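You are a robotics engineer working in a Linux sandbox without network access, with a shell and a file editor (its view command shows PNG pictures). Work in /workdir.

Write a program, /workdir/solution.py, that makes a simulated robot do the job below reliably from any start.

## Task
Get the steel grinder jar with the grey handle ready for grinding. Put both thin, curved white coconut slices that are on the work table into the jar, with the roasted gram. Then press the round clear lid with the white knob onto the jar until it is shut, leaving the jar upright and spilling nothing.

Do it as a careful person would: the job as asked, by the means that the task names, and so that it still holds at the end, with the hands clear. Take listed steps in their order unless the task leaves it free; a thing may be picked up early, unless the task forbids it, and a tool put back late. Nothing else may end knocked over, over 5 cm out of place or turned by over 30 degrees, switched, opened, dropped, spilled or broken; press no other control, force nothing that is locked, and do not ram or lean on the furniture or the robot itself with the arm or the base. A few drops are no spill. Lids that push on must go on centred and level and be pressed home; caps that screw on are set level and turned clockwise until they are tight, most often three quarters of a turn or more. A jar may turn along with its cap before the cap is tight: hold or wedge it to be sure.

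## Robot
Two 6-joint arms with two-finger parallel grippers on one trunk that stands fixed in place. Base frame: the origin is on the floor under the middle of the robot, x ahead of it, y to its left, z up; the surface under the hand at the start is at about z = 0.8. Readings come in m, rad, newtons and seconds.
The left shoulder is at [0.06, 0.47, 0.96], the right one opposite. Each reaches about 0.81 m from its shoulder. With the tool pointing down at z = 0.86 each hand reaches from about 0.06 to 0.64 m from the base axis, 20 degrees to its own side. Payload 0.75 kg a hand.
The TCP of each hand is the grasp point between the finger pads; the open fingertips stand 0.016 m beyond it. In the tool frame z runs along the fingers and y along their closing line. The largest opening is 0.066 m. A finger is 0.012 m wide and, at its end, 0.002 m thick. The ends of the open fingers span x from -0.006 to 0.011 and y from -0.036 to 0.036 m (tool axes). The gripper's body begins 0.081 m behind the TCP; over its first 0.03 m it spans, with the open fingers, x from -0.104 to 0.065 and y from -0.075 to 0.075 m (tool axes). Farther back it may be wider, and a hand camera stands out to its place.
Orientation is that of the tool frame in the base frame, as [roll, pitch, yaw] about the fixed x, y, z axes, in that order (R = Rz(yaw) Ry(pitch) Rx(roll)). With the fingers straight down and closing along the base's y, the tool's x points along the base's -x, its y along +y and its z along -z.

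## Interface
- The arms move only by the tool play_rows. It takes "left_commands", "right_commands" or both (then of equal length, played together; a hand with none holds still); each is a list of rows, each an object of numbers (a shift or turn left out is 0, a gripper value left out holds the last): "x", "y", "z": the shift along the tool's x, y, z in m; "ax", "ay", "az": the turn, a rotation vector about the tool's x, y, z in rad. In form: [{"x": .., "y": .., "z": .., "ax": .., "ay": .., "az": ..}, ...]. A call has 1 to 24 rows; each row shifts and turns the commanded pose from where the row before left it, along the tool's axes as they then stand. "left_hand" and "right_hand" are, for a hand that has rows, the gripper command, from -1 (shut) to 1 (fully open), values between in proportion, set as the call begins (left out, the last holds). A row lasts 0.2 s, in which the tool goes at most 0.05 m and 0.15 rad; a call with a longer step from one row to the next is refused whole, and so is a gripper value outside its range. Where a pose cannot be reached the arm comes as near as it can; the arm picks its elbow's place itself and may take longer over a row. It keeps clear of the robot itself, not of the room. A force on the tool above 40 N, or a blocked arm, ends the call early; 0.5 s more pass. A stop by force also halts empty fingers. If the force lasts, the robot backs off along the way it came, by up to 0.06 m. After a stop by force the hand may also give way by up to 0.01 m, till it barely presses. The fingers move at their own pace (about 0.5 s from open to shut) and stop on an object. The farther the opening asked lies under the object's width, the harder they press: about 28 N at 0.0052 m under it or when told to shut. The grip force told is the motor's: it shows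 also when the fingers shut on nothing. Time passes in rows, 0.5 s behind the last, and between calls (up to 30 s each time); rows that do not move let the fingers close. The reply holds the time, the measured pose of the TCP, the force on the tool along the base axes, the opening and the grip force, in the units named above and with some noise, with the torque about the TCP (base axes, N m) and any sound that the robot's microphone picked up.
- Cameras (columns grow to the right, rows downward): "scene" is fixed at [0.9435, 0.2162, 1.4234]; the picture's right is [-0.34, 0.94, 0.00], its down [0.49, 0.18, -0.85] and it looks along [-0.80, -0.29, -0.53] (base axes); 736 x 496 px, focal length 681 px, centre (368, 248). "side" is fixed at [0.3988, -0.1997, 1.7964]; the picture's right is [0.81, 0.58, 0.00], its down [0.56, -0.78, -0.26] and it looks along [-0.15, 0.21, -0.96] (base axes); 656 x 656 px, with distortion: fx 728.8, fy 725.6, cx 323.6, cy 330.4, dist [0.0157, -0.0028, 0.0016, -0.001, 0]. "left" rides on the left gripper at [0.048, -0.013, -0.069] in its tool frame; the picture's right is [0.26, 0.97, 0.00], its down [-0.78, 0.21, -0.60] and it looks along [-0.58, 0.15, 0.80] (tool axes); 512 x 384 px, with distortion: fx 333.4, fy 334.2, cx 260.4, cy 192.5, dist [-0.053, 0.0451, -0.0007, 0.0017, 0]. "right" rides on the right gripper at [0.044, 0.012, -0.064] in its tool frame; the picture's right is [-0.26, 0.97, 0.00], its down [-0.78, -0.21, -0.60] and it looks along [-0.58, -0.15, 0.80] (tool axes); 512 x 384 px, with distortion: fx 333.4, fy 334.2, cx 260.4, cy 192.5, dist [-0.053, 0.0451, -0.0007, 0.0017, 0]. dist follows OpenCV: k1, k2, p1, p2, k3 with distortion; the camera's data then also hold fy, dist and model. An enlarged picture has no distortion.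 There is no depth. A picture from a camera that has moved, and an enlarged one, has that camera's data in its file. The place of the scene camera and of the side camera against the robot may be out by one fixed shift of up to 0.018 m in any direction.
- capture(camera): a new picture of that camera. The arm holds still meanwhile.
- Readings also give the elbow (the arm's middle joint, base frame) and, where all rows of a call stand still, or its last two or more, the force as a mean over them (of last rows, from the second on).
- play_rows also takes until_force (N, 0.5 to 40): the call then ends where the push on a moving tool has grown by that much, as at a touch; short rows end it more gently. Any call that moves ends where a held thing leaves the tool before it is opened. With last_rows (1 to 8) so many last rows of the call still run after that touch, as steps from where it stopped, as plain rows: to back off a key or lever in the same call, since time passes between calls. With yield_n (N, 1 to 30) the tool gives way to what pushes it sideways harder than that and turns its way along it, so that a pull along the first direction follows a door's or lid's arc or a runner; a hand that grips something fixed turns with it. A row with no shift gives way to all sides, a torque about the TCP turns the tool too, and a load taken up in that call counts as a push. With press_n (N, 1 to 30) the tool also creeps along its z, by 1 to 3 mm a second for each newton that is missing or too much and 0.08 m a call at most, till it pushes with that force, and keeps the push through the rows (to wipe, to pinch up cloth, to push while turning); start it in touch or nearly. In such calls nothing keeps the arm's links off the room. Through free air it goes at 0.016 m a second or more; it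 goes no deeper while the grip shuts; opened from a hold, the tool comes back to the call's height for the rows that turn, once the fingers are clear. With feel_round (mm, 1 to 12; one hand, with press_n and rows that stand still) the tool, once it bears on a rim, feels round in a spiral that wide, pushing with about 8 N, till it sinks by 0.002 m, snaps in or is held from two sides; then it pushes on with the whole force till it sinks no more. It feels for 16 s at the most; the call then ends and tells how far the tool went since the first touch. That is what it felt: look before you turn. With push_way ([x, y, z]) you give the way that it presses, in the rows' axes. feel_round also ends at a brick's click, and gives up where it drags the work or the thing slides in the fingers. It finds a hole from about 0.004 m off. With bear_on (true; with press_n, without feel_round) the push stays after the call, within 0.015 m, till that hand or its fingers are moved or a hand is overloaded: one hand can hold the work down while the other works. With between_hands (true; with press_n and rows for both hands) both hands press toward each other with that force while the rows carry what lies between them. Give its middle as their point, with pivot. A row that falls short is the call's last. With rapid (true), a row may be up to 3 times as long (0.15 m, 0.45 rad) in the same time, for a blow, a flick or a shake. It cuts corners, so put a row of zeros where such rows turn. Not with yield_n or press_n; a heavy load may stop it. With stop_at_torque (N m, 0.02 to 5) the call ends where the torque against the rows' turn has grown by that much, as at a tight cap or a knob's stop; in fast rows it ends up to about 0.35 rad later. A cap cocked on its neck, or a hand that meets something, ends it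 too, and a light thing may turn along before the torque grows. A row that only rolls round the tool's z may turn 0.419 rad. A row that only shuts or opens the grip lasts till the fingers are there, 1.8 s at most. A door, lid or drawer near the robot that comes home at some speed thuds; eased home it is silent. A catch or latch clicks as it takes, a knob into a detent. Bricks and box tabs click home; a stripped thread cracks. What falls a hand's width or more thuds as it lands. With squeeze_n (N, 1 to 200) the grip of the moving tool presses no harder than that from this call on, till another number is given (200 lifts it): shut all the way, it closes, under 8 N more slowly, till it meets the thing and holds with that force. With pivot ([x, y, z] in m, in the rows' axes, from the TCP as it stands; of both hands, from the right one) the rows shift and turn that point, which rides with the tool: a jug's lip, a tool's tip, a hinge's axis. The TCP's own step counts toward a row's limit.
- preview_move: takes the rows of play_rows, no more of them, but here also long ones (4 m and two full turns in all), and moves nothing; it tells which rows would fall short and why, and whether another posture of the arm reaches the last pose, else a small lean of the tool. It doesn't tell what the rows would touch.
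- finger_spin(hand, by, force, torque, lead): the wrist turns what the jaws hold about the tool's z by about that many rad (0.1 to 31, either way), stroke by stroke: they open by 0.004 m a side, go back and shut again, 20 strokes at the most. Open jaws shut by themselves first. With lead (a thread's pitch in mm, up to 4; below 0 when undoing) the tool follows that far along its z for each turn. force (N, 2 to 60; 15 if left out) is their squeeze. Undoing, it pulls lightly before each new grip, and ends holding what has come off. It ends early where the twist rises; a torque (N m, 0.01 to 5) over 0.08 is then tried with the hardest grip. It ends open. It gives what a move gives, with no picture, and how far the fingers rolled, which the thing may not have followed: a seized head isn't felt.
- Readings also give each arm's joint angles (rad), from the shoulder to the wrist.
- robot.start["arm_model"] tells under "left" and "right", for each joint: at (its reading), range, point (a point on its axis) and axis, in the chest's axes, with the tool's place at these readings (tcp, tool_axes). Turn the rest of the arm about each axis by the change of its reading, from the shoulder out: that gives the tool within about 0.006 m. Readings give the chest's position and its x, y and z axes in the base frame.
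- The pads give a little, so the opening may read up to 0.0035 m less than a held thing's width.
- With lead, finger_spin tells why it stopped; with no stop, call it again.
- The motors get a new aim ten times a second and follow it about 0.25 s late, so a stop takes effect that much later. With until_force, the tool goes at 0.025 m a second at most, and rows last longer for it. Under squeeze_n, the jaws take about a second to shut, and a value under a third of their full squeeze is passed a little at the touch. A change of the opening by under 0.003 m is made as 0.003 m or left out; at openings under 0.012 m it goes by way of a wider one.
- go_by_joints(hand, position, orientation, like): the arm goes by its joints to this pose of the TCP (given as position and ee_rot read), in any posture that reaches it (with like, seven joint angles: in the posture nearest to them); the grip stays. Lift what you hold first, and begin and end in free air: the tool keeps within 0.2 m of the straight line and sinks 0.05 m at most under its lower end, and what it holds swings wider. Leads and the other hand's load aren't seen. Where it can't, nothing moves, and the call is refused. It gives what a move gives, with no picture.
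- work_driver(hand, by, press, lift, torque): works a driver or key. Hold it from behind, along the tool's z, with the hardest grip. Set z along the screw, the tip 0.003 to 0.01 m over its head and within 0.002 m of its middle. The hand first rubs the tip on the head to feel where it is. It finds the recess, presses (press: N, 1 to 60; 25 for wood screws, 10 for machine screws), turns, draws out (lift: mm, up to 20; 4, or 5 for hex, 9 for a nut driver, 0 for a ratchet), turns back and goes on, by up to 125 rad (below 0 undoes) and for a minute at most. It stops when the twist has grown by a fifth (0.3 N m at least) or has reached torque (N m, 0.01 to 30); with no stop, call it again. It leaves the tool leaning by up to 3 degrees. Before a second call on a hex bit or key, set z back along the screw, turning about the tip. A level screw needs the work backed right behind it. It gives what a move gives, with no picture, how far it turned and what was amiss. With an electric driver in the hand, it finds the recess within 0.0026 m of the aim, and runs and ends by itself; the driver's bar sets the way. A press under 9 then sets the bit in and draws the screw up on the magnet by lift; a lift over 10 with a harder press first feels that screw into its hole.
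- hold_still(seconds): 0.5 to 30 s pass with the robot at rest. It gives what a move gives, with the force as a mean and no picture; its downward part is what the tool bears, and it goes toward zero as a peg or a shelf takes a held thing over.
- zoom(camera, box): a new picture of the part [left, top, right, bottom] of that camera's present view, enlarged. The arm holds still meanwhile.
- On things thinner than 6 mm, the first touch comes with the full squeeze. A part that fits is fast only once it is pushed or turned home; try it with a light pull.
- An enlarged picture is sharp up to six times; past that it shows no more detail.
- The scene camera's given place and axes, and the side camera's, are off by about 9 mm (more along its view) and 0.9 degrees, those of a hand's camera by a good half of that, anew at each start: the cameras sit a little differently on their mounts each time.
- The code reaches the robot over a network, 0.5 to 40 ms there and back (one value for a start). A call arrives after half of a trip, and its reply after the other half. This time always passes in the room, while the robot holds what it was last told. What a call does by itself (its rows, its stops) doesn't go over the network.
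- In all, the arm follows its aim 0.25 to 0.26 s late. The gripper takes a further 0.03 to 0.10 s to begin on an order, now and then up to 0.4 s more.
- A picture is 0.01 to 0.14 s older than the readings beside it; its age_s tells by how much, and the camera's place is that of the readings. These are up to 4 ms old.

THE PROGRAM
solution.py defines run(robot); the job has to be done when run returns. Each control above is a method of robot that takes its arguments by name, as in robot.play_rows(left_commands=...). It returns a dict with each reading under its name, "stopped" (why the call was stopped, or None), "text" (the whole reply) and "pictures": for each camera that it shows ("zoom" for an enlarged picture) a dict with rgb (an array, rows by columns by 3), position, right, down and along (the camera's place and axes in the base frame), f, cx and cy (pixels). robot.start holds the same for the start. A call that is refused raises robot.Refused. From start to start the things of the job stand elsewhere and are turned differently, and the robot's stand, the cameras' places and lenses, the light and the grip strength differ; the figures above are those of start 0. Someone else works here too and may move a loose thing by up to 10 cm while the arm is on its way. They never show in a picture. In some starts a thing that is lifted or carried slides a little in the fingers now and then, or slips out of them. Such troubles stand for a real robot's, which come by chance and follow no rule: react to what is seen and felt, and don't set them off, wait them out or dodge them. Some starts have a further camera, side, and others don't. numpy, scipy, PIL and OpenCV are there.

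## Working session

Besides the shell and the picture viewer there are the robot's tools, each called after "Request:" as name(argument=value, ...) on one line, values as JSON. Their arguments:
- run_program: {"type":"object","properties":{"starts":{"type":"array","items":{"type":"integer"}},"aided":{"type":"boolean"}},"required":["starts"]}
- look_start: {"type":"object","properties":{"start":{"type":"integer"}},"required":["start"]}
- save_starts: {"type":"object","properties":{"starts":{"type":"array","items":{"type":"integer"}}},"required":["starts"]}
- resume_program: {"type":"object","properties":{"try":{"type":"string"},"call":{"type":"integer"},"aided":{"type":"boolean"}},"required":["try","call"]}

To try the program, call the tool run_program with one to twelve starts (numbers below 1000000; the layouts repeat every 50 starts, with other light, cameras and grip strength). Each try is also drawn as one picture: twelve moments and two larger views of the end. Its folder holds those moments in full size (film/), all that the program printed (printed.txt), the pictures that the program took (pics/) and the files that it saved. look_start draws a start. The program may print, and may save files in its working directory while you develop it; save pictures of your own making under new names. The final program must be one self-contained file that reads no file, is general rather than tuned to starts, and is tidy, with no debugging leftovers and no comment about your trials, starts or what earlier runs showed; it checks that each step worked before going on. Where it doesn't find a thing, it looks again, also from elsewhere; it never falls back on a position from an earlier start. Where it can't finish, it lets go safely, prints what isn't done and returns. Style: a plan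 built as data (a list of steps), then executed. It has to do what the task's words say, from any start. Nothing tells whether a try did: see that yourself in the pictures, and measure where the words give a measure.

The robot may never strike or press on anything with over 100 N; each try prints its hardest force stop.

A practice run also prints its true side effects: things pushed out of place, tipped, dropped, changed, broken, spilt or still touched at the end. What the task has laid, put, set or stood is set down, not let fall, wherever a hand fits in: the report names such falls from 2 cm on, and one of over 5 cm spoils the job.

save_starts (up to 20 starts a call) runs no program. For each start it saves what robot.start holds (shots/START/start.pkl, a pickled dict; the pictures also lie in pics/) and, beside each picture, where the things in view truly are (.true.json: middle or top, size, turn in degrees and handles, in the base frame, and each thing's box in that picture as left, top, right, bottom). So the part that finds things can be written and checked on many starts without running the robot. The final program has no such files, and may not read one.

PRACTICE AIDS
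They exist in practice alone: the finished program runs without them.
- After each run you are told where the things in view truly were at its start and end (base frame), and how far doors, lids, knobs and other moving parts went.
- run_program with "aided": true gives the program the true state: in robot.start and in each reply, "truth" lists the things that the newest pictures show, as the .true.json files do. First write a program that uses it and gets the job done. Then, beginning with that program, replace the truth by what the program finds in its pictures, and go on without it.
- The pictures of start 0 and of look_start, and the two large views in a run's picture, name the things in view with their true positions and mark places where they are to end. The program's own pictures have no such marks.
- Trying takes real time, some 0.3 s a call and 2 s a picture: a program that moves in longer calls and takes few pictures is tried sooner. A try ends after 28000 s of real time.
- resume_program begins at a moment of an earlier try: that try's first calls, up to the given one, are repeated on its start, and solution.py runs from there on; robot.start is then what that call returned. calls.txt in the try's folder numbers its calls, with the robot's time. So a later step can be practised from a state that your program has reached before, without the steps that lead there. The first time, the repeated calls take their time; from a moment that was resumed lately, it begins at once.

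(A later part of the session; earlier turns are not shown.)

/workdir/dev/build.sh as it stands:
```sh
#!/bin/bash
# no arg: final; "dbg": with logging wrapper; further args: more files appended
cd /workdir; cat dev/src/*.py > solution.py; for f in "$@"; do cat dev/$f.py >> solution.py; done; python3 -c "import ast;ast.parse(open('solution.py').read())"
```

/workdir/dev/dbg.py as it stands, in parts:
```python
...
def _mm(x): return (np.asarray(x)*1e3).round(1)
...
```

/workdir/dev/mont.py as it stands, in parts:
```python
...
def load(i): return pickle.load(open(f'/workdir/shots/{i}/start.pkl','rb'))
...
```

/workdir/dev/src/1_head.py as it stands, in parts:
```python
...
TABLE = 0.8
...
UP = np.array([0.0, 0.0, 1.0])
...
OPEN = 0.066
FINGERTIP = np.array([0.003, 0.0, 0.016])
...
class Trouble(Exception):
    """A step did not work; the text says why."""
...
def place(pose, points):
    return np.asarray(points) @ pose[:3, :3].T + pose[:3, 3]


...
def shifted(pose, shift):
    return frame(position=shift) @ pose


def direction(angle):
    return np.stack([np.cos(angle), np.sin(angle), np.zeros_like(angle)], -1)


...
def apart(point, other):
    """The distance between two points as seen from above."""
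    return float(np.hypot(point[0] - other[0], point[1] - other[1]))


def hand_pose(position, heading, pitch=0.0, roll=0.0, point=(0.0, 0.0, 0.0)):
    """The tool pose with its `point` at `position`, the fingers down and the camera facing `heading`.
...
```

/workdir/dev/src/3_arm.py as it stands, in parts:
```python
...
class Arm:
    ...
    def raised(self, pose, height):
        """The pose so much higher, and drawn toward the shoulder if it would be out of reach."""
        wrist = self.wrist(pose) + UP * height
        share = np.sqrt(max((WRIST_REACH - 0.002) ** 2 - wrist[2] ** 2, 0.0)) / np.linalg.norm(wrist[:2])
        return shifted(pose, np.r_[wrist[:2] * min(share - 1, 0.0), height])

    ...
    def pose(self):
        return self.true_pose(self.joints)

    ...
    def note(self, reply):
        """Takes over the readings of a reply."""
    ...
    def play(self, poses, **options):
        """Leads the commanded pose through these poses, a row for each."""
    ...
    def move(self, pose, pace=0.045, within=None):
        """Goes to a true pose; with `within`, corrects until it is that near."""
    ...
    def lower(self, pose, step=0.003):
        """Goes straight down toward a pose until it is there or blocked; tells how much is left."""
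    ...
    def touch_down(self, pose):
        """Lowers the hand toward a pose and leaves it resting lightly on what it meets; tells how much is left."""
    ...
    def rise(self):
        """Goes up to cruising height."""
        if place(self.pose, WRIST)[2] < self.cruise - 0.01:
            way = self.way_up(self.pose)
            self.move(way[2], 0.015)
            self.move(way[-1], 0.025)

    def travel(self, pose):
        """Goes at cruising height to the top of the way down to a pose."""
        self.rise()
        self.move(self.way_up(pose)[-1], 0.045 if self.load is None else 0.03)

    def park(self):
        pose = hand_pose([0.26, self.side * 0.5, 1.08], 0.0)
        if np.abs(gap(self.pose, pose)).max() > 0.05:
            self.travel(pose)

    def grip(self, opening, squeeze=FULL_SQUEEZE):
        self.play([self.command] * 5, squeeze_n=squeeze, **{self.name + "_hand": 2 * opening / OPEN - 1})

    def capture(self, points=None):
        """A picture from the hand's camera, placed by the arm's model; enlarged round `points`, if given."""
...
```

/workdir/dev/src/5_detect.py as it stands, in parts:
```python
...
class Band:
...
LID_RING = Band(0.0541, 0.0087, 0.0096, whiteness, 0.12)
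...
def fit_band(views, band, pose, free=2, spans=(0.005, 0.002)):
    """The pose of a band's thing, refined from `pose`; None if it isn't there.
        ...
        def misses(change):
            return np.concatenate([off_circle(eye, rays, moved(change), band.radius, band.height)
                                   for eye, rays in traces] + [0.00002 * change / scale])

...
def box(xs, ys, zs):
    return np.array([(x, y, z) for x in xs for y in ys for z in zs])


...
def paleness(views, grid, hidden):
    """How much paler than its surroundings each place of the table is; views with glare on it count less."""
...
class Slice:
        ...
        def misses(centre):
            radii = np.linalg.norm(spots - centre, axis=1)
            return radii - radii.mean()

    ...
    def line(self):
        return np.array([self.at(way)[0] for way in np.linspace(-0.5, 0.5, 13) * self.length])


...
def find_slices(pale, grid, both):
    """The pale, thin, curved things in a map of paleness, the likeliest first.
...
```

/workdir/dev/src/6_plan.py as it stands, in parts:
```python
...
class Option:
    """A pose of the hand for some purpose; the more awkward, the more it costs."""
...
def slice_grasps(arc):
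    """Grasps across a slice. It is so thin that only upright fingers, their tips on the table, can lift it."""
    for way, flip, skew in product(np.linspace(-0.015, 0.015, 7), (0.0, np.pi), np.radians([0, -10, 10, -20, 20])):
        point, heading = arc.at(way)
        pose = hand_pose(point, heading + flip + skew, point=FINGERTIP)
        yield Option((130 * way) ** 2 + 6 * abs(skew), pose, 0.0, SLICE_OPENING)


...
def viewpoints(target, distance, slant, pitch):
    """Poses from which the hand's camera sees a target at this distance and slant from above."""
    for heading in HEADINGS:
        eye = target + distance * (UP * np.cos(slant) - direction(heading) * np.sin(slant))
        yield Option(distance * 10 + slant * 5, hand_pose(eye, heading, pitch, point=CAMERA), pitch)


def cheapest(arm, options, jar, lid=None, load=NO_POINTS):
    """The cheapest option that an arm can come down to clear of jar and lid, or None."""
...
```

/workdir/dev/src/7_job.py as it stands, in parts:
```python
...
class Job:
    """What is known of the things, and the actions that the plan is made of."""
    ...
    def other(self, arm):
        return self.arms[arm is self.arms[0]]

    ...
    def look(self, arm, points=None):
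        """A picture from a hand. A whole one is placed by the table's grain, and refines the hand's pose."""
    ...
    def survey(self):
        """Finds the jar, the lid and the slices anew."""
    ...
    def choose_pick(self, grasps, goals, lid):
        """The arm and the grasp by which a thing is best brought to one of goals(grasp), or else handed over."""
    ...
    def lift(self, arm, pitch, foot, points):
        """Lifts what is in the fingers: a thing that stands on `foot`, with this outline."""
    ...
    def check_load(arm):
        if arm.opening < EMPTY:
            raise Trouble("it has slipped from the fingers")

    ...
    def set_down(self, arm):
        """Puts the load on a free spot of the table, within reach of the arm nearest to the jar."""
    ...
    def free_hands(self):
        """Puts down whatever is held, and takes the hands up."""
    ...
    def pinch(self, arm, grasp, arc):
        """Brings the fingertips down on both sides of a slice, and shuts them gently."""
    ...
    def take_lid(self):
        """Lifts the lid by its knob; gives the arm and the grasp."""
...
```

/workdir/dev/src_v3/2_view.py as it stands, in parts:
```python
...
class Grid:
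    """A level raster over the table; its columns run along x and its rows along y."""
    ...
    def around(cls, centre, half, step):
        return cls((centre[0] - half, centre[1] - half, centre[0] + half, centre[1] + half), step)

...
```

```bash
cd /workdir; cat > dev/r15.py <<'E'
import json,glob,sys,numpy as np
for f in sorted(glob.glob(f'runs/{sys.argv[1]}_*/res.jsonl')):
    print(f.split('/')[1])
    for l in open(f):
        R=json.loads(l)
        print('  #%d k%s t%s sq%s in%.0f p%d span%.0f'%(R['n'],R['kind'],R['tilt0'],R['sq'],R['inset']*1e3,R['pitch'],R['span']*1e3),'left%.1f fz%.0f up%.1f'%(R.get('left',0)*1e3,R.get('fz',0),R.get('up',0)*1e3),' '.join('%.1f/%.0f'%(w*1e3,g) for w,g in R.get('ws',[])),R['stage'],'tilt',R.get('lifted',[0,'-'])[1],R.get('end','-'),R.get('after',[0,'-'])[1],
          '' if 'err' not in R else (R['err'][:25],round(R['w']*1e3,1),R['g'],'d%.2f'%R.get('dist',0),(np.array(R['at'])*1e3).round().tolist(),(np.array(R['lands'])*1e3).round().tolist()))
E
python3 dev/r15.py 038
```

```text
038_start14
  #40 k4 t8 sq10 in1 p0 span35 left1.8 fz9 up-0.2 41.6/9 41.6/8 rise tilt - - - ('w 5 (right hand): the hel', 11.2, 0.0, 'd0.00', [273.0, -206.0, 941.0], [338.0, -164.0, 803.0])
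  #67 k5 t34 sq7.5 in1 p-20 span48 left1.5 fz5 up0.2 6.8/6 shut tilt - - - ('width', 6.8, 6.4, 'd0.00', [457.0, -191.0, 816.0], [465.0, -202.0, 803.0])
  #128 k4 t8 sq10 in1 p10 span36 left1.3 fz4 up-0.0 0.0/18 shut tilt - - - ('width', 0.0, 18.1, 'd0.00', [336.0, -156.0, 817.0], [337.0, -175.0, 803.0])
  #147 k5 t34 sq7.5 in3 p0 span50 left1.6 fz4 up-0.1 50.0/6 50.0/6 50.0/6 50.0/6 ok tilt 22 21 15 
  #185 k5 t15 sq7.5 in1 p0 span50 left1.0 fz7 up0.0 50.4/6 49.6/7 rise tilt - - - ('w 7 (right hand): the hel', 32.0, 0.1, 'd0.00', [433.0, -280.0, 964.0], [442.0, -272.0, 803.0])
  #250 k4 t8 sq10 in1 p10 span35 left1.3 fz4 up-0.0 0.0/18 shut tilt - - - ('width', 0.0, 17.7, 'd0.00', [335.0, -168.0, 817.0], [305.0, -211.0, 803.0])
  #271 k5 t15 sq7.5 in1 p0 span50 left1.6 fz5 up-0.4 49.6/6 49.6/6 49.6/6 set tilt 15 15 - ('w 7 (right hand): the hel', 27.2, 0.0, 'd0.50', [334.0, -276.0, 897.0], [359.0, -283.0, 803.0])
  #340 k4 t8 sq10 in3 p0 span35 left1.6 fz10 up-0.0 42.0/8 41.2/9 carry tilt 8 - - (' 15 (right hand): the hel', 18.0, 0.1, 'd0.55', [306.0, -238.0, 961.0], [295.0, -268.0, 803.0])
  #368 k5 t15 sq10 in3 p0 span50 left1.3 fz8 up-0.4 51.2/8 49.2/9 carry tilt 15 - - ('w 5 (right hand): the hel', 33.6, 0.1, 'd0.31', [341.0, -395.0, 967.0], [488.0, -437.0, 803.0])
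038_start2
  #40 k5 t34 sq7.5 in1 p0 span50 left1.1 fz4 up0.0 0.0/17 shut tilt - - - ('width', 0.0, 17.4, 'd0.00', [437.0, -145.0, 815.0], [406.0, -174.0, 803.0])
  #61 k4 t8 sq7.5 in1 p-30 span35 left2.2 fz7 up0.0  shut tilt - - - ('w 5 (right hand): the hel', 8.1, 6.5, 'd0.00', [310.0, -113.0, 815.0], [288.0, -114.0, 803.0])
  #122 k4 t8 sq7.5 in1 p10 span35 left1.5 fz8 up-0.2 0.0/24 shut tilt - - - ('width', 0.0, 24.1, 'd0.00', [301.0, -113.0, 816.0], [274.0, -131.0, 803.0])
  #143 k5 t15 sq7.5 in3 p0 span51 left1.5 fz3 up-0.1 50.1/5 50.1/4 50.1/5 50.1/5 ok tilt 14 15 15 
  #182 k5 t15 sq10 in1 p0 span51 left1.3 fz4 up-0.0 49.5/8 49.2/8 49.2/8 49.2/8 ok tilt 14 15 15 
  #219 k5 t15 sq10 in1 p0 span51 left1.3 fz5 up-0.0 49.5/8 49.2/9 49.2/9 49.2/9 ok tilt 14 15 15 
  #256 k5 t15 sq10 in3 p0 span51 left0.9 fz6 up-0.2 49.5/8 49.2/9 49.2/9 49.2/9 ok tilt 14 15 15 
  #334 k5 t15 sq10 in3 p0 span50 left0.6 fz6 up0.3 49.5/9 49.2/9 49.2/9 49.2/9 ok tilt 15 15 15 
  #371 k5 t15 sq7.5 in1 p0 span50 left1.3 fz4 up-0.2 50.1/6 49.8/6 49.8/6 49.8/5 ok tilt 15 15 15 
  #408 k5 t15 sq7.5 in3 p0 span50 left1.3 fz4 up-0.3 49.2/7 49.2/7 49.2/8 49.2/7 ok tilt 14 15 15 
  #444 k5 t15 sq7.5 in3 p0 span50 left1.1 fz4 up-0.1 50.4/4 49.2/7 49.2/7 49.2/7 ok tilt 14 15 15 
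  #480 k4 t8 sq10 in3 p0 span35 left1.4 fz4 up-0.1 41.7/9 41.7/8 41.7/8 41.7/8 ok tilt 7 8 8 
038_start25
  #42 k4 t8 sq10 in1 p20 span34 left0.3 fz4 up-1.0 0.3/0 shut tilt - - - ('width', 0.3, 0.1, 'd0.00', [231.0, 14.0, 816.0], [222.0, 12.0, 803.0])
  #61 k5 t34 sq7.5 in3 p-10 span48 left1.7 fz3 up-0.2 49.9/6 49.9/6 49.9/6 set tilt 15 16 - (' 12 (right hand): the hel', 27.8, 0.2, 'd0.86', [335.0, -249.0, 967.0], [324.0, -224.0, 803.0])
  #134 k5 t15 sq7.5 in3 p0 span50 left1.0 fz3 up0.2 49.6/8 49.6/8 49.6/8 set tilt 15 16 - (' 11 (right hand): the hel', 29.1, 0.2, 'd0.54', [463.0, -221.0, 845.0], [468.0, -216.0, 803.0])
  #165 k4 t8 sq7.5 in1 p20 span34 left-0.4 fz4 up-0.0 0.0/2 shut tilt - - - ('width', 0.0, 2.2, 'd0.00', [224.0, 12.0, 815.0], [218.0, 14.0, 803.0])
  #225 k4 t8 sq7.5 in3 p20 span34 left1.2 fz3 up0.6 38.1/7 lift tilt - - - ('it has slipped from the f', 0.0, 5.5, 'd0.00', [217.0, 10.0, 832.0], [219.0, 13.0, 803.0])
  #248 k5 t154 sq7.5 in3 p0 span51 left1.6 fz5 up-0.1 50.6/5 50.6/4 carry tilt 158 - - ('w 5 (right hand): the hel', 29.4, 0.1, 'd0.41', [356.0, -391.0, 972.0], [353.0, -404.0, 803.0])
  #317 k5 t154 sq10 in3 p0 span50 left0.7 fz9 up0.2 49.6/8 49.0/10 49.0/8 48.6/8 ok tilt 157 158 154 
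  #352 k5 t154 sq7.5 in3 p0 span50 left1.2 fz5 up0.0 49.9/6 49.9/6 49.6/6 49.6/5 ok tilt 153 153 167 
  #389 k5 t167 sq10 in1 p0 span50 left1.2 fz7 up0.4 49.3/9 49.3/9 49.3/9 49.3/8 ok tilt 167 168 167 
  #427 k5 t167 sq7.5 in3 p0 span50 left1.2 fz6 up-0.1 0.3/2 shut tilt - - - ('width', 0.3, 2.3, 'd0.00', [396.0, -262.0, 816.0], [399.0, -229.0, 803.0])
  #448 k4 t8 sq7.5 in3 p20 span35 left-0.3 fz7 up0.3 33.6/7 lift tilt - - - ('ow 5 (left hand): the hel', 23.4, 0.0, 'd0.00', [218.0, 15.0, 821.0], [224.0, 13.0, 803.0])
038_start27
  #41 k4 t8 sq7.5 in3 p0 span36 left1.7 fz5 up-0.3 43.4/4 42.0/6 carry tilt 7 - - (' 14 (right hand): the hel', 19.6, 0.1, 'd0.31', [332.0, -397.0, 965.0], [319.0, -375.0, 803.0])
  #66 k5 t34 sq7.5 in1 p0 span51 left1.8 fz5 up-0.0 49.8/7 49.8/7 49.3/5 49.3/5 ok tilt 25 24 15 
  #102 k5 t15 sq7.5 in3 p0 span51 left1.8 fz5 up-0.0 48.7/6 48.7/6 carry tilt 15 - - ('w 8 (right hand): the hel', 28.6, 0.0, 'd0.23', [410.0, -312.0, 968.0], [460.0, -300.0, 803.0])
  #168 k4 t8 sq7.5 in1 p0 span35 left1.1 fz6 up0.1 42.0/8 42.0/7 42.0/7 42.0/7 ok tilt 7 7 8 
  #203 k4 t8 sq7.5 in3 p0 span35 left1.9 fz6 up-0.4 55.7/5 26.0/0 rise tilt - - - ('it has slipped from the f', 0.0, 12.0, 'd0.00', [355.0, -242.0, 963.0], [363.0, -245.0, 803.0])
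  #227 k5 t34 sq10 in1 p0 span50 left1.9 fz3 up-0.1 49.8/9 49.3/8 49.3/9 set tilt 15 14 - ('w 6 (right hand): the hel', 22.7, 0.1, 'd0.48', [454.0, -221.0, 914.0], [443.0, -179.0, 803.0])
  #299 k5 t167 sq7.5 in1 p20 span52 left2.2 fz5 up0.1 50.1/6 49.8/6 carry tilt 167 - - (' 17 (right hand): the hel', 24.1, 0.1, 'd0.63', [419.0, -216.0, 976.0], [394.0, -239.0, 803.0])
  #326 k4 t8 sq7.5 in1 p0 span35 left2.1 fz3 up-0.2 42.8/6 42.6/5 41.4/7 41.4/7 ok tilt 8 7 8 
  #362 k4 t8 sq10 in3 p0 span35 left1.5 fz3 up0.1 41.2/9 41.2/9 41.2/9 41.2/9 ok tilt 9 9 8 
  #398 k4 t8 sq7.5 in3 p0 span35 left1.6 fz4 up0.1 41.7/7 41.7/7 rise tilt - - - ('w 6 (right hand): the hel', 22.1, 0.0, 'd0.00', [350.0, -234.0, 959.0], [343.0, -247.0, 803.0])
  #462 k5 t167 sq10 in1 p0 span52 left1.9 fz6 up0.1 49.6/8 49.6/9 49.6/8 49.6/9 set tilt 162 162 - ('w 2 (right hand): the hel', 33.3, 0.0, 'd0.53', [451.0, -242.0, 825.0], [461.0, -236.0, 803.0])
  #498 k4 t8 sq10 in3 p0 span36 left1.6 fz5 up0.1 41.4/8 41.4/8 41.4/8 set tilt 7 6 - ('w 7 (right hand): the hel', 21.3, 0.0, 'd0.49', [326.0, -227.0, 961.0], [432.0, -272.0, 803.0])
038_start5
  #41 k4 t8 sq10 in3 p0 span36 left1.1 fz5 up0.1 41.9/8 41.6/8 41.6/9 41.4/8 ok tilt 8 8 8 
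  #77 k4 t8 sq7.5 in3 p0 span36 left1.3 fz3 up-0.2 41.9/6 41.9/6 41.9/7 41.9/6 ok tilt 6 6 8 
  #114 k4 t8 sq7.5 in1 p0 span36 left1.6 fz4 up-0.1 42.1/6 42.1/6 carry tilt 6 - - (' 15 (right hand): the hel', 22.3, 0.1, 'd0.40', [358.0, -393.0, 969.0], [371.0, -434.0, 801.0])
  #141 k5 t34 sq7.5 in3 p0 span50 left1.5 fz10 up0.0 50.2/7 49.9/6 49.9/6 49.9/6 ok tilt 15 15 34 
  #179 k5 t34 sq10 in3 p0 span50 left1.2 fz5 up-0.1 49.9/8 49.3/8 carry tilt 26 - - (' 14 (right hand): the hel', 20.9, 0.1, 'd0.53', [383.0, -246.0, 958.0], [360.0, -288.0, 803.0])
  #247 k5 t154 sq7.5 in1 p0 span51 left1.3 fz4 up-0.1 51.3/6 49.9/6 49.9/7 49.9/7 ok tilt 155 155 154 
  #284 k5 t154 sq7.5 in3 p0 span51 left1.4 fz5 up-0.1 50.0/6 50.0/6 carry tilt 154 - - (' 12 (right hand): the hel', 27.4, 0.1, 'd0.30', [369.0, -300.0, 971.0], [364.0, -261.0, 803.0])
  #310 k4 t172 sq7.5 in3 p0 span37 left0.7 fz6 up-0.2 55.8/5 25.2/0 rise tilt - - - ('it has slipped from the f', 0.0, 16.8, 'd0.00', [369.0, -425.0, 962.0], [369.0, -431.0, 801.0])
  #372 k5 t154 sq7.5 in3 p0 span52 left1.2 fz5 up0.0 49.9/7 49.7/7 carry tilt 159 - - ('w 3 (right hand): the hel', 35.6, 0.0, 'd0.16', [360.0, -264.0, 967.0], [357.0, -346.0, 803.0])
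  #398 k4 t172 sq7.5 in3 p0 span37 left0.6 fz6 up-0.4 0.0/15 shut tilt - - - ('width', 0.0, 14.7, 'd0.00', [373.0, -422.0, 815.0], [342.0, -438.0, 801.0])
038_start9
  #41 k4 t8 sq10 in1 p0 span36 left1.4 fz4 up-0.0 41.8/8 41.8/8 41.4/9 41.4/10 ok tilt 8 7 8 
  #77 k4 t8 sq7.5 in1 p0 span36 left1.2 fz4 up-0.1 42.6/6 42.2/6 42.2/5 42.2/6 ok tilt 8 7 8 
  #117 k4 t8 sq7.5 in3 p0 span36 left1.6 fz6 up0.1 42.6/5 42.6/5 42.6/5 42.6/5 ok tilt 8 7 8 
  #154 k4 t8 sq7.5 in1 p0 span36 left1.2 fz6 up0.3 0.0/22 shut tilt - - - ('width', 0.0, 22.2, 'd0.00', [476.0, -280.0, 815.0], [445.0, -291.0, 803.0])
  #176 k5 t34 sq10 in1 p0 span51 left1.5 fz4 up-0.1 49.4/9 49.4/8 49.4/8 48.3/8 set tilt 29 30 - ('w 2 (right hand): the hel', 30.4, 0.1, 'd0.82', [373.0, -144.0, 825.0], [373.0, -142.0, 803.0])
  #257 k5 t15 sq7.5 in3 p0 span51 left1.4 fz3 up-0.4 49.0/7 49.0/7 rise tilt - - - ('w 7 (right hand): the hel', 25.1, 0.0, 'd0.00', [378.0, -137.0, 967.0], [381.0, -174.0, 803.0])
  #281 k4 t8 sq10 in3 p0 span35 left1.2 fz4 up0.1 41.8/8 41.4/8 carry tilt 7 - - ('w 7 (right hand): the hel', 17.5, 0.0, 'd0.24', [389.0, -358.0, 967.0], [435.0, -285.0, 801.0])
  #347 k5 t154 sq7.5 in3 p0 span51 left1.4 fz4 up-0.0 50.9/6 49.8/7 49.8/7 49.8/7 ok tilt 157 156 167 
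  #384 k5 t167 sq10 in1 p0 span51 left1.4 fz4 up0.0 49.8/8 49.4/9 49.4/8 49.4/8 ok tilt 166 165 154 
  #421 k5 t154 sq7.5 in1 p0 span51 left0.9 fz5 up0.1 0.0/10 shut tilt - - - ('width', 0.0, 10.2, 'd0.00', [493.0, -180.0, 815.0], [548.0, -208.0, 803.0])
  #440 k4 t172 sq10 in1 p0 span36 left1.3 fz4 up0.0 41.8/8 41.4/9 carry tilt 173 - - (' 11 (right hand): the hel', 18.6, 0.1, 'd0.45', [414.0, -303.0, 961.0], [343.0, -362.0, 803.0])
```

```bash
cd /workdir
cat > dev/e16.py <<'E'

import random, json
def _tr(name):
    return [v for k,v in _ST['last'].items() if k.startswith(name)][0]
_PICS=[]
def _e2e(arc,inset):
    chord=(arc.line[0]+arc.line[-1])/2+inset*direction(arc.facing)
    for flip in (0.0,np.pi):
        yield Option(0,hand_pose(chord,arc.facing+flip,0.0,point=FINGERTIP),0.0,OPEN)
def _snap(job,arm,tag,dist):
    v=arm.capture(place(arm.pose,box((-0.025,0.025),(-0.032,0.032),(0.012,0.022))) if tag[0]!='lid' else None)
    _PICS.append(dict(tag=tag,t=_ST['t'],dist=dist,rgb=v.rgb.astype('u1'),f=v.lens[0,0],c=v.lens[:2,2],w=arm.opening,g=arm.squeeze))
def _shake(job,arm,tag,legs,still):
    dist=0; _snap(job,arm,tag+('start',),dist)
    for k in range(still):
        arm.note(job.robot.hold_still(seconds=10)); _snap(job,arm,tag+('still',),dist); job.check_load(arm)
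    here=arm.pose.copy(); A=here.copy(); B=here.copy(); A[:2,3]=(0.38,arm.side*0.2); B[:2,3]=(0.38,arm.side*0.32)
    for k in range(legs):
        a=arm.pose[:3,3].copy()
        try: arm.move((A,B)[k%2],0.03)
        finally: dist+=apart(a,arm.pose[:3,3]); _snap(job,arm,tag+('move',),dist)
        job.check_load(arm)
def _exp(robot):
    job=Job(robot); rnd=random.Random(int(robot.start['left_position'][0]*1e6))
    try:
      for cyc in range(2):
        job.free_hands(); job.survey()
        while job.slices:
            arc=job.slices.pop(0); name='coconut slice0.05' if arc.radius>0.027 else 'coconut slice0.04'
            mode=('e2e','across')[cyc]
            arm,g=job.choose_pick(list(_e2e(arc,0.003) if mode=='e2e' else slice_grasps(arc)),lambda g:(),job.lid)
            if arm is None: continue
            try:
                job.pinch(arm,g,arc)
                job.lift(arm,0.0,place(arm.pose,FINGERTIP)-UP*0.005,arc.line+UP*0.003)
                _shake(job,arm,(mode,name[-1]),14,4)
                job.set_down(arm); print(mode,name[-1],'kept')
            except Trouble as e:
                print(mode,name[-1],str(e)[-60:]); arm.load=None; arm.grip(OPEN); arm.rise()
      arm,g=job.take_lid(); job.other(arm).park()
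      _shake(job,arm,('lid',),30,0); job.set_down(arm)
    finally: pickle.dump(_PICS,open('pics.pkl','wb'))
_run=_exp
_KEEP=False
E
dev/build.sh dbg e16
```

```text
(no output)
```

Request:
run_program(starts=[27,5,9,14], aided=true)

```text
start 27: the program ran to its end; ended at 667 s after 344 calls; force stops 0; side effects: coconut was dropped, not set down; coconut was dropped, not set down; coconut slice was let fall 14 cm into its place; coconut slice was let fall 16 cm into its place; picture: runs/039_start27/film.png
truly, at the start (base frame, m): coconut slice middle [0.411, -0.23, 0.803], turned 103.0 degrees; grinder jar middle [0.456, -0.031, 0.856], turned 92.0 degrees; coconut slice middle [0.286, -0.255, 0.803], turned 178.0 degrees; lid latch middle [0.458, -0.104, 0.904], slid to 0.0 (shut 0.0, open 0.009); grinder jar lid middle [0.39, 0.15, 0.823], turned -90.0 degrees; jar spindle middle [0.455, -0.008, 0.831], turned to -0.0 degrees (shut 0.0, open 360.0)
truly, at the end (base frame, m): coconut slice middle [0.424, -0.411, 0.803], turned -7.0 degrees; grinder jar middle [0.456, -0.031, 0.856], turned 92.0 degrees; coconut slice middle [0.329, -0.289, 0.801], turned 139.0 degrees; grinder jar lid middle [0.281, -0.021, 0.823], turned -120.0 degrees; lid latch middle [0.458, -0.104, 0.904], slid to 0.0 (shut 0.0, open 0.009); jar spindle middle [0.455, -0.008, 0.831], turned to -0.0 degrees (shut 0.0, open 360.0); dough ball middle [0.549, -0.536, 0.816]; dough ball middle [0.555, -0.46, 0.816]; small steel plate middle [0.575, -0.5, 0.809], turned -90.0 degrees; tablespoon middle [0.621, -0.195, 0.809], turned -101.0 degrees; dough ball middle [0.614, -0.501, 0.817]
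truly, parts that move: lid latch slides from 0 (shut) to 9 (open) mm: 0 at the start, 0 to 0 on the way, 0 at the end; jar spindle turns from 0 (shut) to 360 (open) degrees: -0 at the start, -0 to -0 on the way, -0 at the end; kitchen scale tare button slides from 0 (shut) to 2 (open) mm: -0 at the start, -0 to -0 on the way, -0 at the end; pulse button slides from 0 (shut) to 4 (open) mm: -0 at the start, -0 to -0 on the way, -0 at the end; speed dial turns from 0 (shut) to 135 (open) degrees: 0 at the start, 0 to 0 on the way, 0 at the end; drive coupler turns from 0 (shut) to 360 (open) degrees: -0 at the start, -0 to -0 on the way, -0 at the end
e2e 4 it has slipped from the fingers
e2e 5 ng left the tool; the commanded pose is now the measured one
across 4 ng left the tool; the commanded pose is now the measured one

start 5: the program ran to its end; ended at 838 s after 424 calls; force stops 0; side effects: coconut was dropped, not set down; coconut slice was let fall 16 cm into its place; picture: runs/039_start5/film.png
truly, at the start (base frame, m): coconut slice middle [0.478, -0.08, 0.803], turned 108.0 degrees; grinder jar middle [0.383, 0.1, 0.856], turned 180.0 degrees; coconut slice middle [0.42, -0.163, 0.803], turned -75.0 degrees; lid latch middle [0.456, 0.1, 0.904], slid to 0.0 (shut 0.0, open 0.009); jar spindle middle [0.36, 0.1, 0.831], turned to -0.0 degrees (shut 0.0, open 360.0); grinder jar lid middle [0.44, 0.25, 0.823], turned -90.0 degrees
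truly, at the end (base frame, m): coconut slice middle [0.328, -0.065, 0.803], turned 46.0 degrees; grinder jar middle [0.383, 0.1, 0.856], turned 180.0 degrees; coconut slice middle [0.395, -0.304, 0.801], turned -153.0 degrees; grinder jar lid middle [0.39, 0.282, 0.823], turned -90.0 degrees; lid latch middle [0.456, 0.1, 0.904], slid to 0.0 (shut 0.0, open 0.009); jar spindle middle [0.36, 0.1, 0.831], turned to -0.0 degrees (shut 0.0, open 360.0); dough ball middle [0.599, -0.436, 0.816]
truly, parts that move: lid latch slides from 0 (shut) to 9 (open) mm: 0 at the start, 0 to 0 on the way, 0 at the end; jar spindle turns from 0 (shut) to 360 (open) degrees: -0 at the start, -0 to -0 on the way, -0 at the end; pulse button slides from 0 (shut) to 4 (open) mm: -0 at the start, -0 to -0 on the way, -0 at the end
e2e 4 ng left the tool; the commanded pose is now the measured one
e2e 5 ng left the tool; the commanded pose is now the measured one
across 5 kept
across 4 ng left the tool; the commanded pose is now the measured one

start 9: the program ran to its end; ended at 780 s after 385 calls; force stops 0; side effects: coconut was dropped, not set down; coconut was dropped, not set down; coconut slice was let fall 16 cm into its place; coconut slice was let fall 15 cm into its place; picture: runs/039_start9/film.png
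truly, at the start (base frame, m): coconut slice middle [0.488, -0.102, 0.803], turned 47.0 degrees; grinder jar middle [0.401, 0.091, 0.856], turned 177.0 degrees; coconut slice middle [0.378, -0.19, 0.803], turned 178.0 degrees; lid latch middle [0.474, 0.086, 0.904], slid to 0.0 (shut 0.0, open 0.009); jar spindle middle [0.378, 0.092, 0.831], turned to -0.0 degrees (shut 0.0, open 360.0); grinder jar lid middle [0.44, 0.25, 0.823], turned -90.0 degrees
truly, at the end (base frame, m): coconut slice middle [0.367, -0.293, 0.803], turned 64.0 degrees; grinder jar middle [0.401, 0.091, 0.856], turned 177.0 degrees; coconut slice middle [0.325, -0.213, 0.801], turned 22.0 degrees; grinder jar lid middle [0.393, 0.284, 0.823], turned -90.0 degrees; lid latch middle [0.474, 0.086, 0.904], slid to 0.0 (shut 0.0, open 0.009); jar spindle middle [0.378, 0.092, 0.831], turned to -0.0 degrees (shut 0.0, open 360.0); steel bowl middle [0.615, 0.6, 0.828], turned -90.0 degrees; dough ball middle [0.599, -0.437, 0.816]
truly, parts that move: lid latch slides from 0 (shut) to 9 (open) mm: 0 at the start, 0 to 0 on the way, 0 at the end; jar spindle turns from 0 (shut) to 360 (open) degrees: -0 at the start, -0 to -0 on the way, -0 at the end; pulse button slides from 0 (shut) to 4 (open) mm: -0 at the start, -0 to -0 on the way, -0 at the end
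e2e 4 ng left the tool; the commanded pose is now the measured one
e2e 5 ng left the tool; the commanded pose is now the measured one
across 4 ng left the tool; the commanded pose is now the measured one
across 5 ng left the tool; the commanded pose is now the measured one

start 14: the program ran to its end; ended at 744 s after 376 calls; force stops 0; side effects: coconut was dropped, not set down; coconut was dropped, not set down; coconut slice was let fall 16 cm into its place; coconut slice was let fall 12 cm into its place; picture: runs/039_start14/film.png
truly, at the start (base frame, m): coconut slice middle [0.465, -0.186, 0.803], turned 36.0 degrees; grinder jar middle [0.444, -0.036, 0.856], turned 128.0 degrees; coconut slice middle [0.287, -0.211, 0.803], turned -123.0 degrees; lid latch middle [0.489, -0.094, 0.904], slid to 0.0 (shut 0.0, open 0.009); jar spindle middle [0.43, -0.018, 0.831], turned to -0.0 degrees (shut 0.0, open 360.0); grinder jar lid middle [0.39, 0.2, 0.823], turned -90.0 degrees
truly, at the end (base frame, m): coconut slice middle [0.39, -0.306, 0.803], turned 103.0 degrees; grinder jar middle [0.444, -0.036, 0.856], turned 128.0 degrees; coconut slice middle [0.36, -0.265, 0.801], turned 13.0 degrees; grinder jar lid middle [0.284, -0.118, 0.823], turned 90.0 degrees; lid latch middle [0.489, -0.094, 0.904], slid to 0.0 (shut 0.0, open 0.009); jar spindle middle [0.43, -0.018, 0.831], turned to -0.0 degrees (shut 0.0, open 360.0); dough ball middle [0.549, -0.486, 0.816]; tablespoon middle [0.621, -0.145, 0.809], turned -101.0 degrees; dough ball middle [0.555, -0.41, 0.816]; small steel plate middle [0.575, -0.45, 0.809], turned -90.0 degrees; dough ball middle [0.614, -0.451, 0.817]
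truly, parts that move: lid latch slides from 0 (shut) to 9 (open) mm: 0 at the start, 0 to 0 on the way, 0 at the end; jar spindle turns from 0 (shut) to 360 (open) degrees: -0 at the start, -0 to -0 on the way, -0 at the end; pulse button slides from 0 (shut) to 4 (open) mm: -0 at the start, -0 to -0 on the way, -0 at the end; speed dial turns from 0 (shut) to 135 (open) degrees: 0 at the start, 0 to 0 on the way, 0 at the end
e2e 4 ng left the tool; the commanded pose is now the measured one
across 4 kept
across 5 ng left the tool; the commanded pose is now the measured one
```

```bash
cd /workdir; cat > /tmp/p16.py <<'E'
import pickle,glob,sys,numpy as np,cv2,itertools
for f in sorted(glob.glob(f'runs/{sys.argv[1]}_*/pics.pkl')):
    P=pickle.load(open(f,'rb')); print(f.split('/')[1])
    for key,grp in itertools.groupby(P,lambda p:p['tag'][:-1]):
        grp=list(grp); out=[]; ref=None
        for p in grp:
            # common frame: normalised coords
            f0=grp[0]; s=f0['f']/p['f']; M=np.array([[s,0,f0['c'][0]-s*p['c'][0]],[0,s,f0['c'][1]-s*p['c'][1]]])
            im=cv2.warpAffine(p['rgb'],M,f0['rgb'].shape[1::-1]); p['im']=im
            out.append('%s%.0f/%.2f w%.1f'%(p['tag'][-1][0:2],p['t']-grp[0]['t'],p['dist'],p['w']*1e3))
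        print(' ',key,len(grp),out[0],'...',' '.join(out[-3:]))
    pickle.dump(P,open('/tmp/'+f.split('/')[1]+'.pkl','wb'))
E
python3 /tmp/p16.py 039
```

```text
039_start14
  ('e2e', '4') 9 st0/0.00 w42.0 ... mo48/0.22 w42.0 mo50/0.33 w42.0 mo53/0.42 w21.6
  ('across', '4') 19 st0/0.00 w8.4 ... mo75/1.36 w8.4 mo78/1.47 w8.4 mo81/1.59 w8.4
  ('across', '5') 19 st0/0.00 w7.2 ... mo75/1.37 w7.2 mo78/1.49 w7.2 mo81/1.60 w7.2
  ('lid',) 31 st0/0.00 w28.4 ... mo71/3.14 w28.4 mo74/3.26 w28.4 mo76/3.38 w28.4
039_start27
  ('e2e', '5') 15 st0/0.00 w49.6 ... mo63/0.86 w49.6 mo66/0.97 w49.6 mo69/1.09 w30.0
  ('across', '4') 10 st0/0.00 w8.4 ... mo50/0.35 w8.4 mo53/0.47 w8.4 mo56/0.58 w0.0
  ('lid',) 31 st0/0.00 w28.0 ... mo71/3.20 w28.0 mo73/3.32 w28.0 mo76/3.43 w28.0
039_start5
  ('e2e', '4') 19 st0/0.00 w41.9 ... mo74/1.33 w41.9 mo77/1.45 w41.9 mo80/1.56 w28.4
  ('e2e', '5') 8 st0/0.00 w50.2 ... mo45/0.13 w50.2 mo47/0.25 w50.2 mo50/0.36 w25.6
  ('across', '5') 19 st0/0.00 w6.1 ... mo75/1.35 w6.1 mo78/1.47 w5.9 mo80/1.58 w5.9
  ('across', '4') 10 st0/0.00 w8.8 ... mo51/0.34 w8.8 mo53/0.45 w8.8 mo56/0.54 w0.0
  ('lid',) 31 st0/0.00 w27.7 ... mo77/3.21 w27.7 mo80/3.32 w27.7 mo83/3.44 w27.7
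039_start9
  ('e2e', '4') 19 st0/0.00 w42.2 ... mo74/1.29 w42.2 mo77/1.41 w42.2 mo79/1.52 w41.8
  ('e2e', '5') 8 st0/0.00 w49.8 ... mo45/0.13 w49.8 mo47/0.25 w49.8 mo50/0.30 w27.4
  ('across', '4') 10 st0/0.00 w8.7 ... mo50/0.34 w8.7 mo53/0.45 w8.7 mo56/0.55 w0.0
  ('across', '5') 12 st0/0.00 w5.3 ... mo55/0.52 w5.3 mo58/0.64 w5.3 mo60/0.71 w0.0
  ('lid',) 31 st0/0.00 w28.1 ... mo77/3.19 w27.7 mo80/3.31 w27.7 mo82/3.43 w27.7
```

```bash
cd /workdir; cat > /tmp/q16.py <<'E'
import pickle,glob,sys,numpy as np,cv2,itertools
rows=[]
for r in ('5','9','14','27'):
    P=pickle.load(open(f'/tmp/039_start{r}.pkl','rb'))
    for key,grp in itertools.groupby(P,lambda p:p['tag'][:-1]):
        grp=list(grp)
        def mask(p):
            im=p['im'].astype('f4'); b=np.log((im[...,2]+12)/(im[...,0]+12)); w=im.sum(-1)
            return w,b
        if key[0]=='lid':
            ref=cv2.cvtColor(grp[0]['im'],cv2.COLOR_RGB2GRAY)
            if r=='9': rows.append(np.hstack([cv2.resize(grp[i]['im'],(300,200)) for i in (0,10,20,29,30)]))
            continue
        out=[]
        for p in grp:
            im=cv2.GaussianBlur(p['im'].astype('f4'),(0,0),1.5); g=im[...,1]+im[...,2]
            th=0.8*np.percentile(g,98)
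            n,lab,st,c=cv2.connectedComponentsWithStats((g>th).astype('u1')); k=1+st[1:,4].argmax()
            out.append(c[k]/grp[0]['f']*0.095*1e3)
        out=np.array(out)-out[0]
        print(r,key,' '.join('%.1f,%.1f'%tuple(o) for o in out))
        if r in('5','9') and len(rows)<6 and len(grp)>11: rows.append(np.hstack([cv2.resize(grp[i]['im'],(300,200)) for i in (0,4,len(grp)//2+2,-3,-2)]))
cv2.imwrite('/tmp/v1.png',np.vstack(rows)[...,::-1])
E
python3 /tmp/q16.py
```

```text
5 ('e2e', '4') 0.0,0.0 -0.2,-0.1 -0.3,-0.1 -0.4,-0.2 -0.4,-0.3 0.5,1.0 8.0,-3.3 0.7,1.0 8.3,-4.0 0.8,0.8 8.4,-3.7 0.7,0.7 8.4,-3.7 0.8,0.7 8.4,-3.6 0.7,0.6 8.3,-3.6 0.8,0.9 4.7,-4.3
5 ('e2e', '5') 0.0,0.0 -35.7,-12.4 -35.0,-12.8 -34.6,-13.1 -34.2,-13.3 -12.2,-1.5 -7.8,-2.0 -20.4,-2.7
5 ('across', '5') 0.0,0.0 -4.8,-3.0 -4.9,-3.5 -5.0,-4.0 -5.1,-4.2 -2.5,3.5 -4.7,-1.8 -2.3,3.3 -5.2,-2.2 -2.5,3.4 -5.4,-1.1 -2.4,2.9 -5.3,-1.7 -2.3,3.2 -5.5,-2.5 -2.6,3.7 -5.4,-1.8 2.2,-0.0 -5.5,-0.3
5 ('across', '4') 0.0,0.0 0.5,-0.9 0.3,-1.0 0.3,-1.1 0.3,-1.2 -5.4,2.1 2.1,-2.2 -4.5,0.8 0.6,-0.7 -2.0,0.9
9 ('e2e', '4') 0.0,0.0 0.1,-0.6 0.3,-0.8 0.6,-0.6 0.5,-1.1 0.6,-0.4 1.0,-0.4 1.1,-0.5 1.3,-0.4 1.2,-0.3 1.5,-0.7 1.0,-0.4 1.3,-0.5 1.0,-0.5 1.3,-0.9 0.6,-0.4 1.3,-0.6 0.8,-0.7 1.2,-0.5
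9 ('e2e', '5') 0.0,0.0 -0.2,-0.4 -0.3,-0.6 -0.5,-0.8 -0.6,-0.9 -1.6,-1.6 -2.7,-2.7 23.9,-10.9
9 ('across', '4') 0.0,0.0 -0.4,-0.5 -0.6,-0.7 -0.7,-0.9 -0.7,-1.0 -1.6,0.5 -1.2,-2.0 -1.8,0.0 -1.0,-1.7 -1.6,3.7
9 ('across', '5') 0.0,0.0 -1.5,-1.4 -1.5,-1.8 -1.5,-1.9 -1.6,-2.2 0.8,1.8 -7.7,21.0 1.1,0.7 -7.7,20.4 1.1,0.8 -7.6,20.7 2.1,-0.7
14 ('e2e', '4') 0.0,0.0 -0.0,0.0 -0.0,0.1 -0.0,0.1 -0.0,0.1 -0.3,0.3 -0.4,0.0 -0.3,0.2 -38.9,-19.2
14 ('across', '4') 0.0,0.0 0.3,-0.4 0.4,-0.7 0.0,-0.7 0.5,-0.9 0.9,-1.9 -4.6,6.6 1.2,-2.7 -4.4,6.5 1.2,-2.7 -4.6,6.6 1.3,-2.7 -4.7,6.5 1.4,-2.8 -4.5,6.6 1.3,-2.9 -4.5,6.8 1.3,-3.2 -4.6,6.9
14 ('across', '5') 0.0,0.0 -0.5,0.6 -0.5,0.1 -0.5,-0.4 -0.2,-0.7 -0.1,3.8 -6.6,13.3 0.2,3.0 -6.5,13.0 -0.0,3.5 46.0,2.0 0.1,3.2 -6.6,13.1 0.2,3.0 -6.4,12.8 0.1,3.4 -6.5,13.0 0.1,3.5 -6.4,13.1
27 ('e2e', '5') 0.0,0.0 -0.5,-0.7 -0.6,-1.0 -0.7,-1.3 -1.5,-2.0 -2.2,0.5 1.2,-0.3 -2.4,0.4 1.1,-0.8 -2.6,0.5 1.0,-0.9 -2.2,0.5 1.2,-0.6 -2.7,0.5 -1.1,-3.9
27 ('across', '4') 0.0,0.0 -0.1,-0.0 -0.2,-0.1 -0.2,-0.1 -0.2,-0.1 -0.3,-0.2 9.8,26.9 -0.2,-0.2 9.6,26.7 33.5,9.7
```

View /tmp/v1.png

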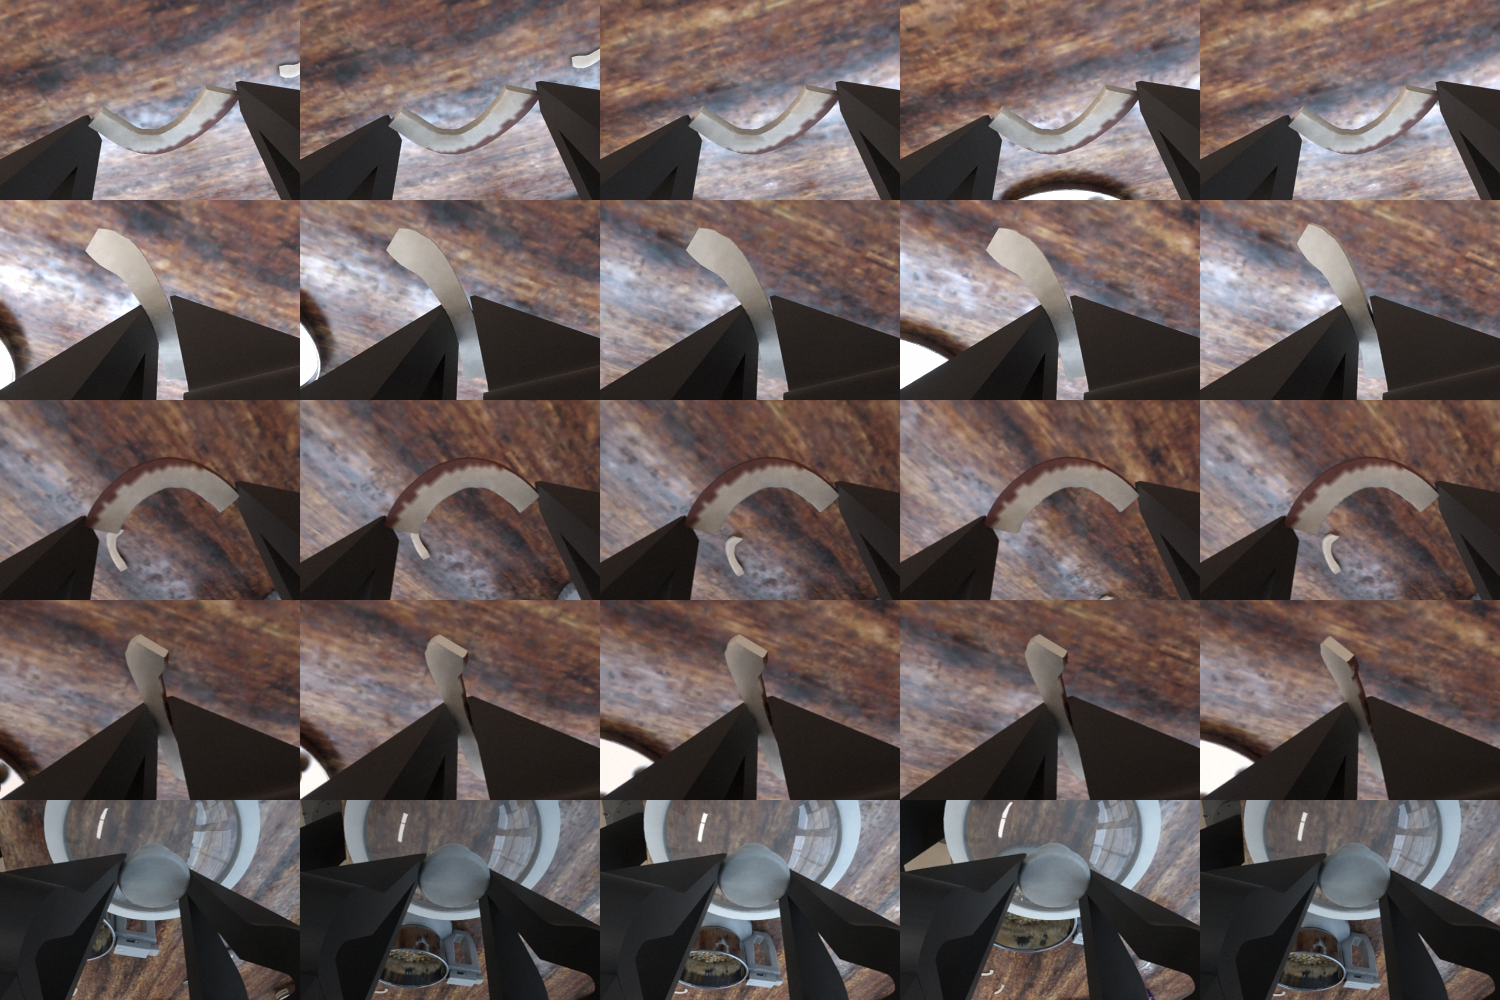

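```bash
cd /workdir
cat > dev/e17.py <<'E'

import random, json
def _tr(name):
    return [v for k,v in _ST['last'].items() if k.startswith(name)][0]
_OUT=open('res.jsonl','w')
def _e2e(arc,inset=0.003):
    chord=(arc.line[0]+arc.line[-1])/2+inset*direction(arc.facing)
    for flip in (0.0,np.pi):
        yield Option(0,hand_pose(chord,arc.facing+flip,0.0,point=FINGERTIP),0.0,OPEN)
def _refind(job,arm,name):
    arm.load=None; arm.grip(OPEN); arm.rise(); job.look(arm)
    c=_tr(name)[0].copy(); c[2]=TABLE; views=[]
    for slant in (5,25):
        o=cheapest(arm,viewpoints(c,0.25,np.radians(slant),np.radians(-20+slant*0.6)),job.jar)
        if o is None: continue
        arm.move(o.pose); views.append(job.look(arm))
    g=Grid.around(c[:2],0.07,0.001)
    arcs=[a for a in find_slices(paleness(views,g,()),g,False) if apart(a.middle,c)<0.025]
    return arcs[0] if arcs else None
def _carry(job,arm,R,legs,z):
    here=arm.pose.copy(); A=here.copy(); B=here.copy()
    A[:3,3]=(0.37,arm.side*R['y'][0],z); B[:3,3]=(0.37,arm.side*R['y'][1],z); R['dist']=0
    for k in range(legs):
        a=arm.pose[:3,3].copy()
        try: arm.move((A,B)[k%2],0.03)
        finally: R['dist']+=np.linalg.norm(a-arm.pose[:3,3])
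        R['ws'].append((arm.opening,arm.squeeze)); job.check_load(arm)
        if R['kind']=='lid':
            v=job.look(arm); lid=fit_band([v],LID_RING,v.hand@job.lid_in_hand,3,(0.012,0.005,0.002))
            R.setdefault('in',[]).append(None if lid is None else _mm((np.linalg.inv(v.hand)@lid)[:3,3]).tolist())
    return A,B
def _exp(robot):
    job=Job(robot); rnd=random.Random(int(robot.start['left_position'][0]*1e6)+5)
    job.survey(); arm=job.arms[1]; job.arms[0].park()
    arcs={('coconut slice0.05' if a.radius>0.027 else 'coconut slice0.04'):a for a in job.slices}; job.slices=[]
    for name,arc in arcs.items():
        end=_ST['t']+380
        while _ST['t']<end and arc is not None:
            mode,sq=rnd.choice(_MODES)
            g=cheapest(arm,_e2e(arc) if mode=='e2e' else slice_grasps(arc),job.jar,job.lid)
            if g is None: break
            R=dict(n=_ST['n'],kind=name[-1],mode=mode,sq=sq,tilt0=_tr(name)[1],stage='approach',ws=[],y=(0.2,0.33) if name==list(arcs)[0] else (0.15,0.28))
            try:
                arm.rise(); arm.grip(g.opening); arm.travel(g.pose)
                arm.move(arm.raised(g.pose,0.028),0.02); job.look(arm)
                arm.touch_down(shifted(g.pose,-UP*0.002)); R['stage']='shut'
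                arm.grip(0.0,max(sq,7.5)); R['ws'].append((arm.opening,arm.squeeze))
                if arm.opening<(0.03 if mode=='e2e' else 0.003): raise Trouble('missed')
                R['stage']='lift'; to_tool=np.linalg.inv(arm.pose); z0=arm.pose[2,3]
                arm.move(arm.raised(arm.pose,0.014),0.012,within=0.004); job.check_load(arm)
                if sq<7.5: arm.play([arm.command]*8,squeeze_n=sq,**{arm.name+'_hand':-1})
                R['ws'].append((arm.opening,arm.squeeze)); R['z']=rnd.choice([0.85,0.88]); arm.move(arm.raised(arm.pose,R['z']-arm.pose[2,3]),0.02); R['stage']='carry'
                A,B=_carry(job,arm,R,16,R['z']); R['stage']='ok'
                B[2,3]=z0+0.004; arm.lower(B)
            except Trouble as e: R['err']=str(e)[-60:]; R['at']=arm.pose[:3,3].tolist(); R['g']=arm.squeeze
            arc=_refind(job,arm,name); R['lands']=_tr(name)[0].tolist()
            print(json.dumps(R),file=_OUT,flush=True)
    job.survey(); arm,g=job.take_lid(); job.other(arm).park(); arm.play([arm.command]*8,squeeze_n=5,**{arm.name+'_hand':-1})
    R=dict(n=_ST['n'],kind='lid',mode='knob',sq=5,ws=[],y=(0.27,0.40),stage='carry')
    try: _carry(job,arm,R,20,0.98)
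    except Trouble as e: R['err']=str(e)[-60:]
    print(json.dumps(R),file=_OUT,flush=True)
_MODES=[('e2e',3),('e2e',14),('e2e',17),('across',3)]
_run=_exp
_KEEP=False
E
dev/build.sh dbg e17
```

```text
(no output)
```

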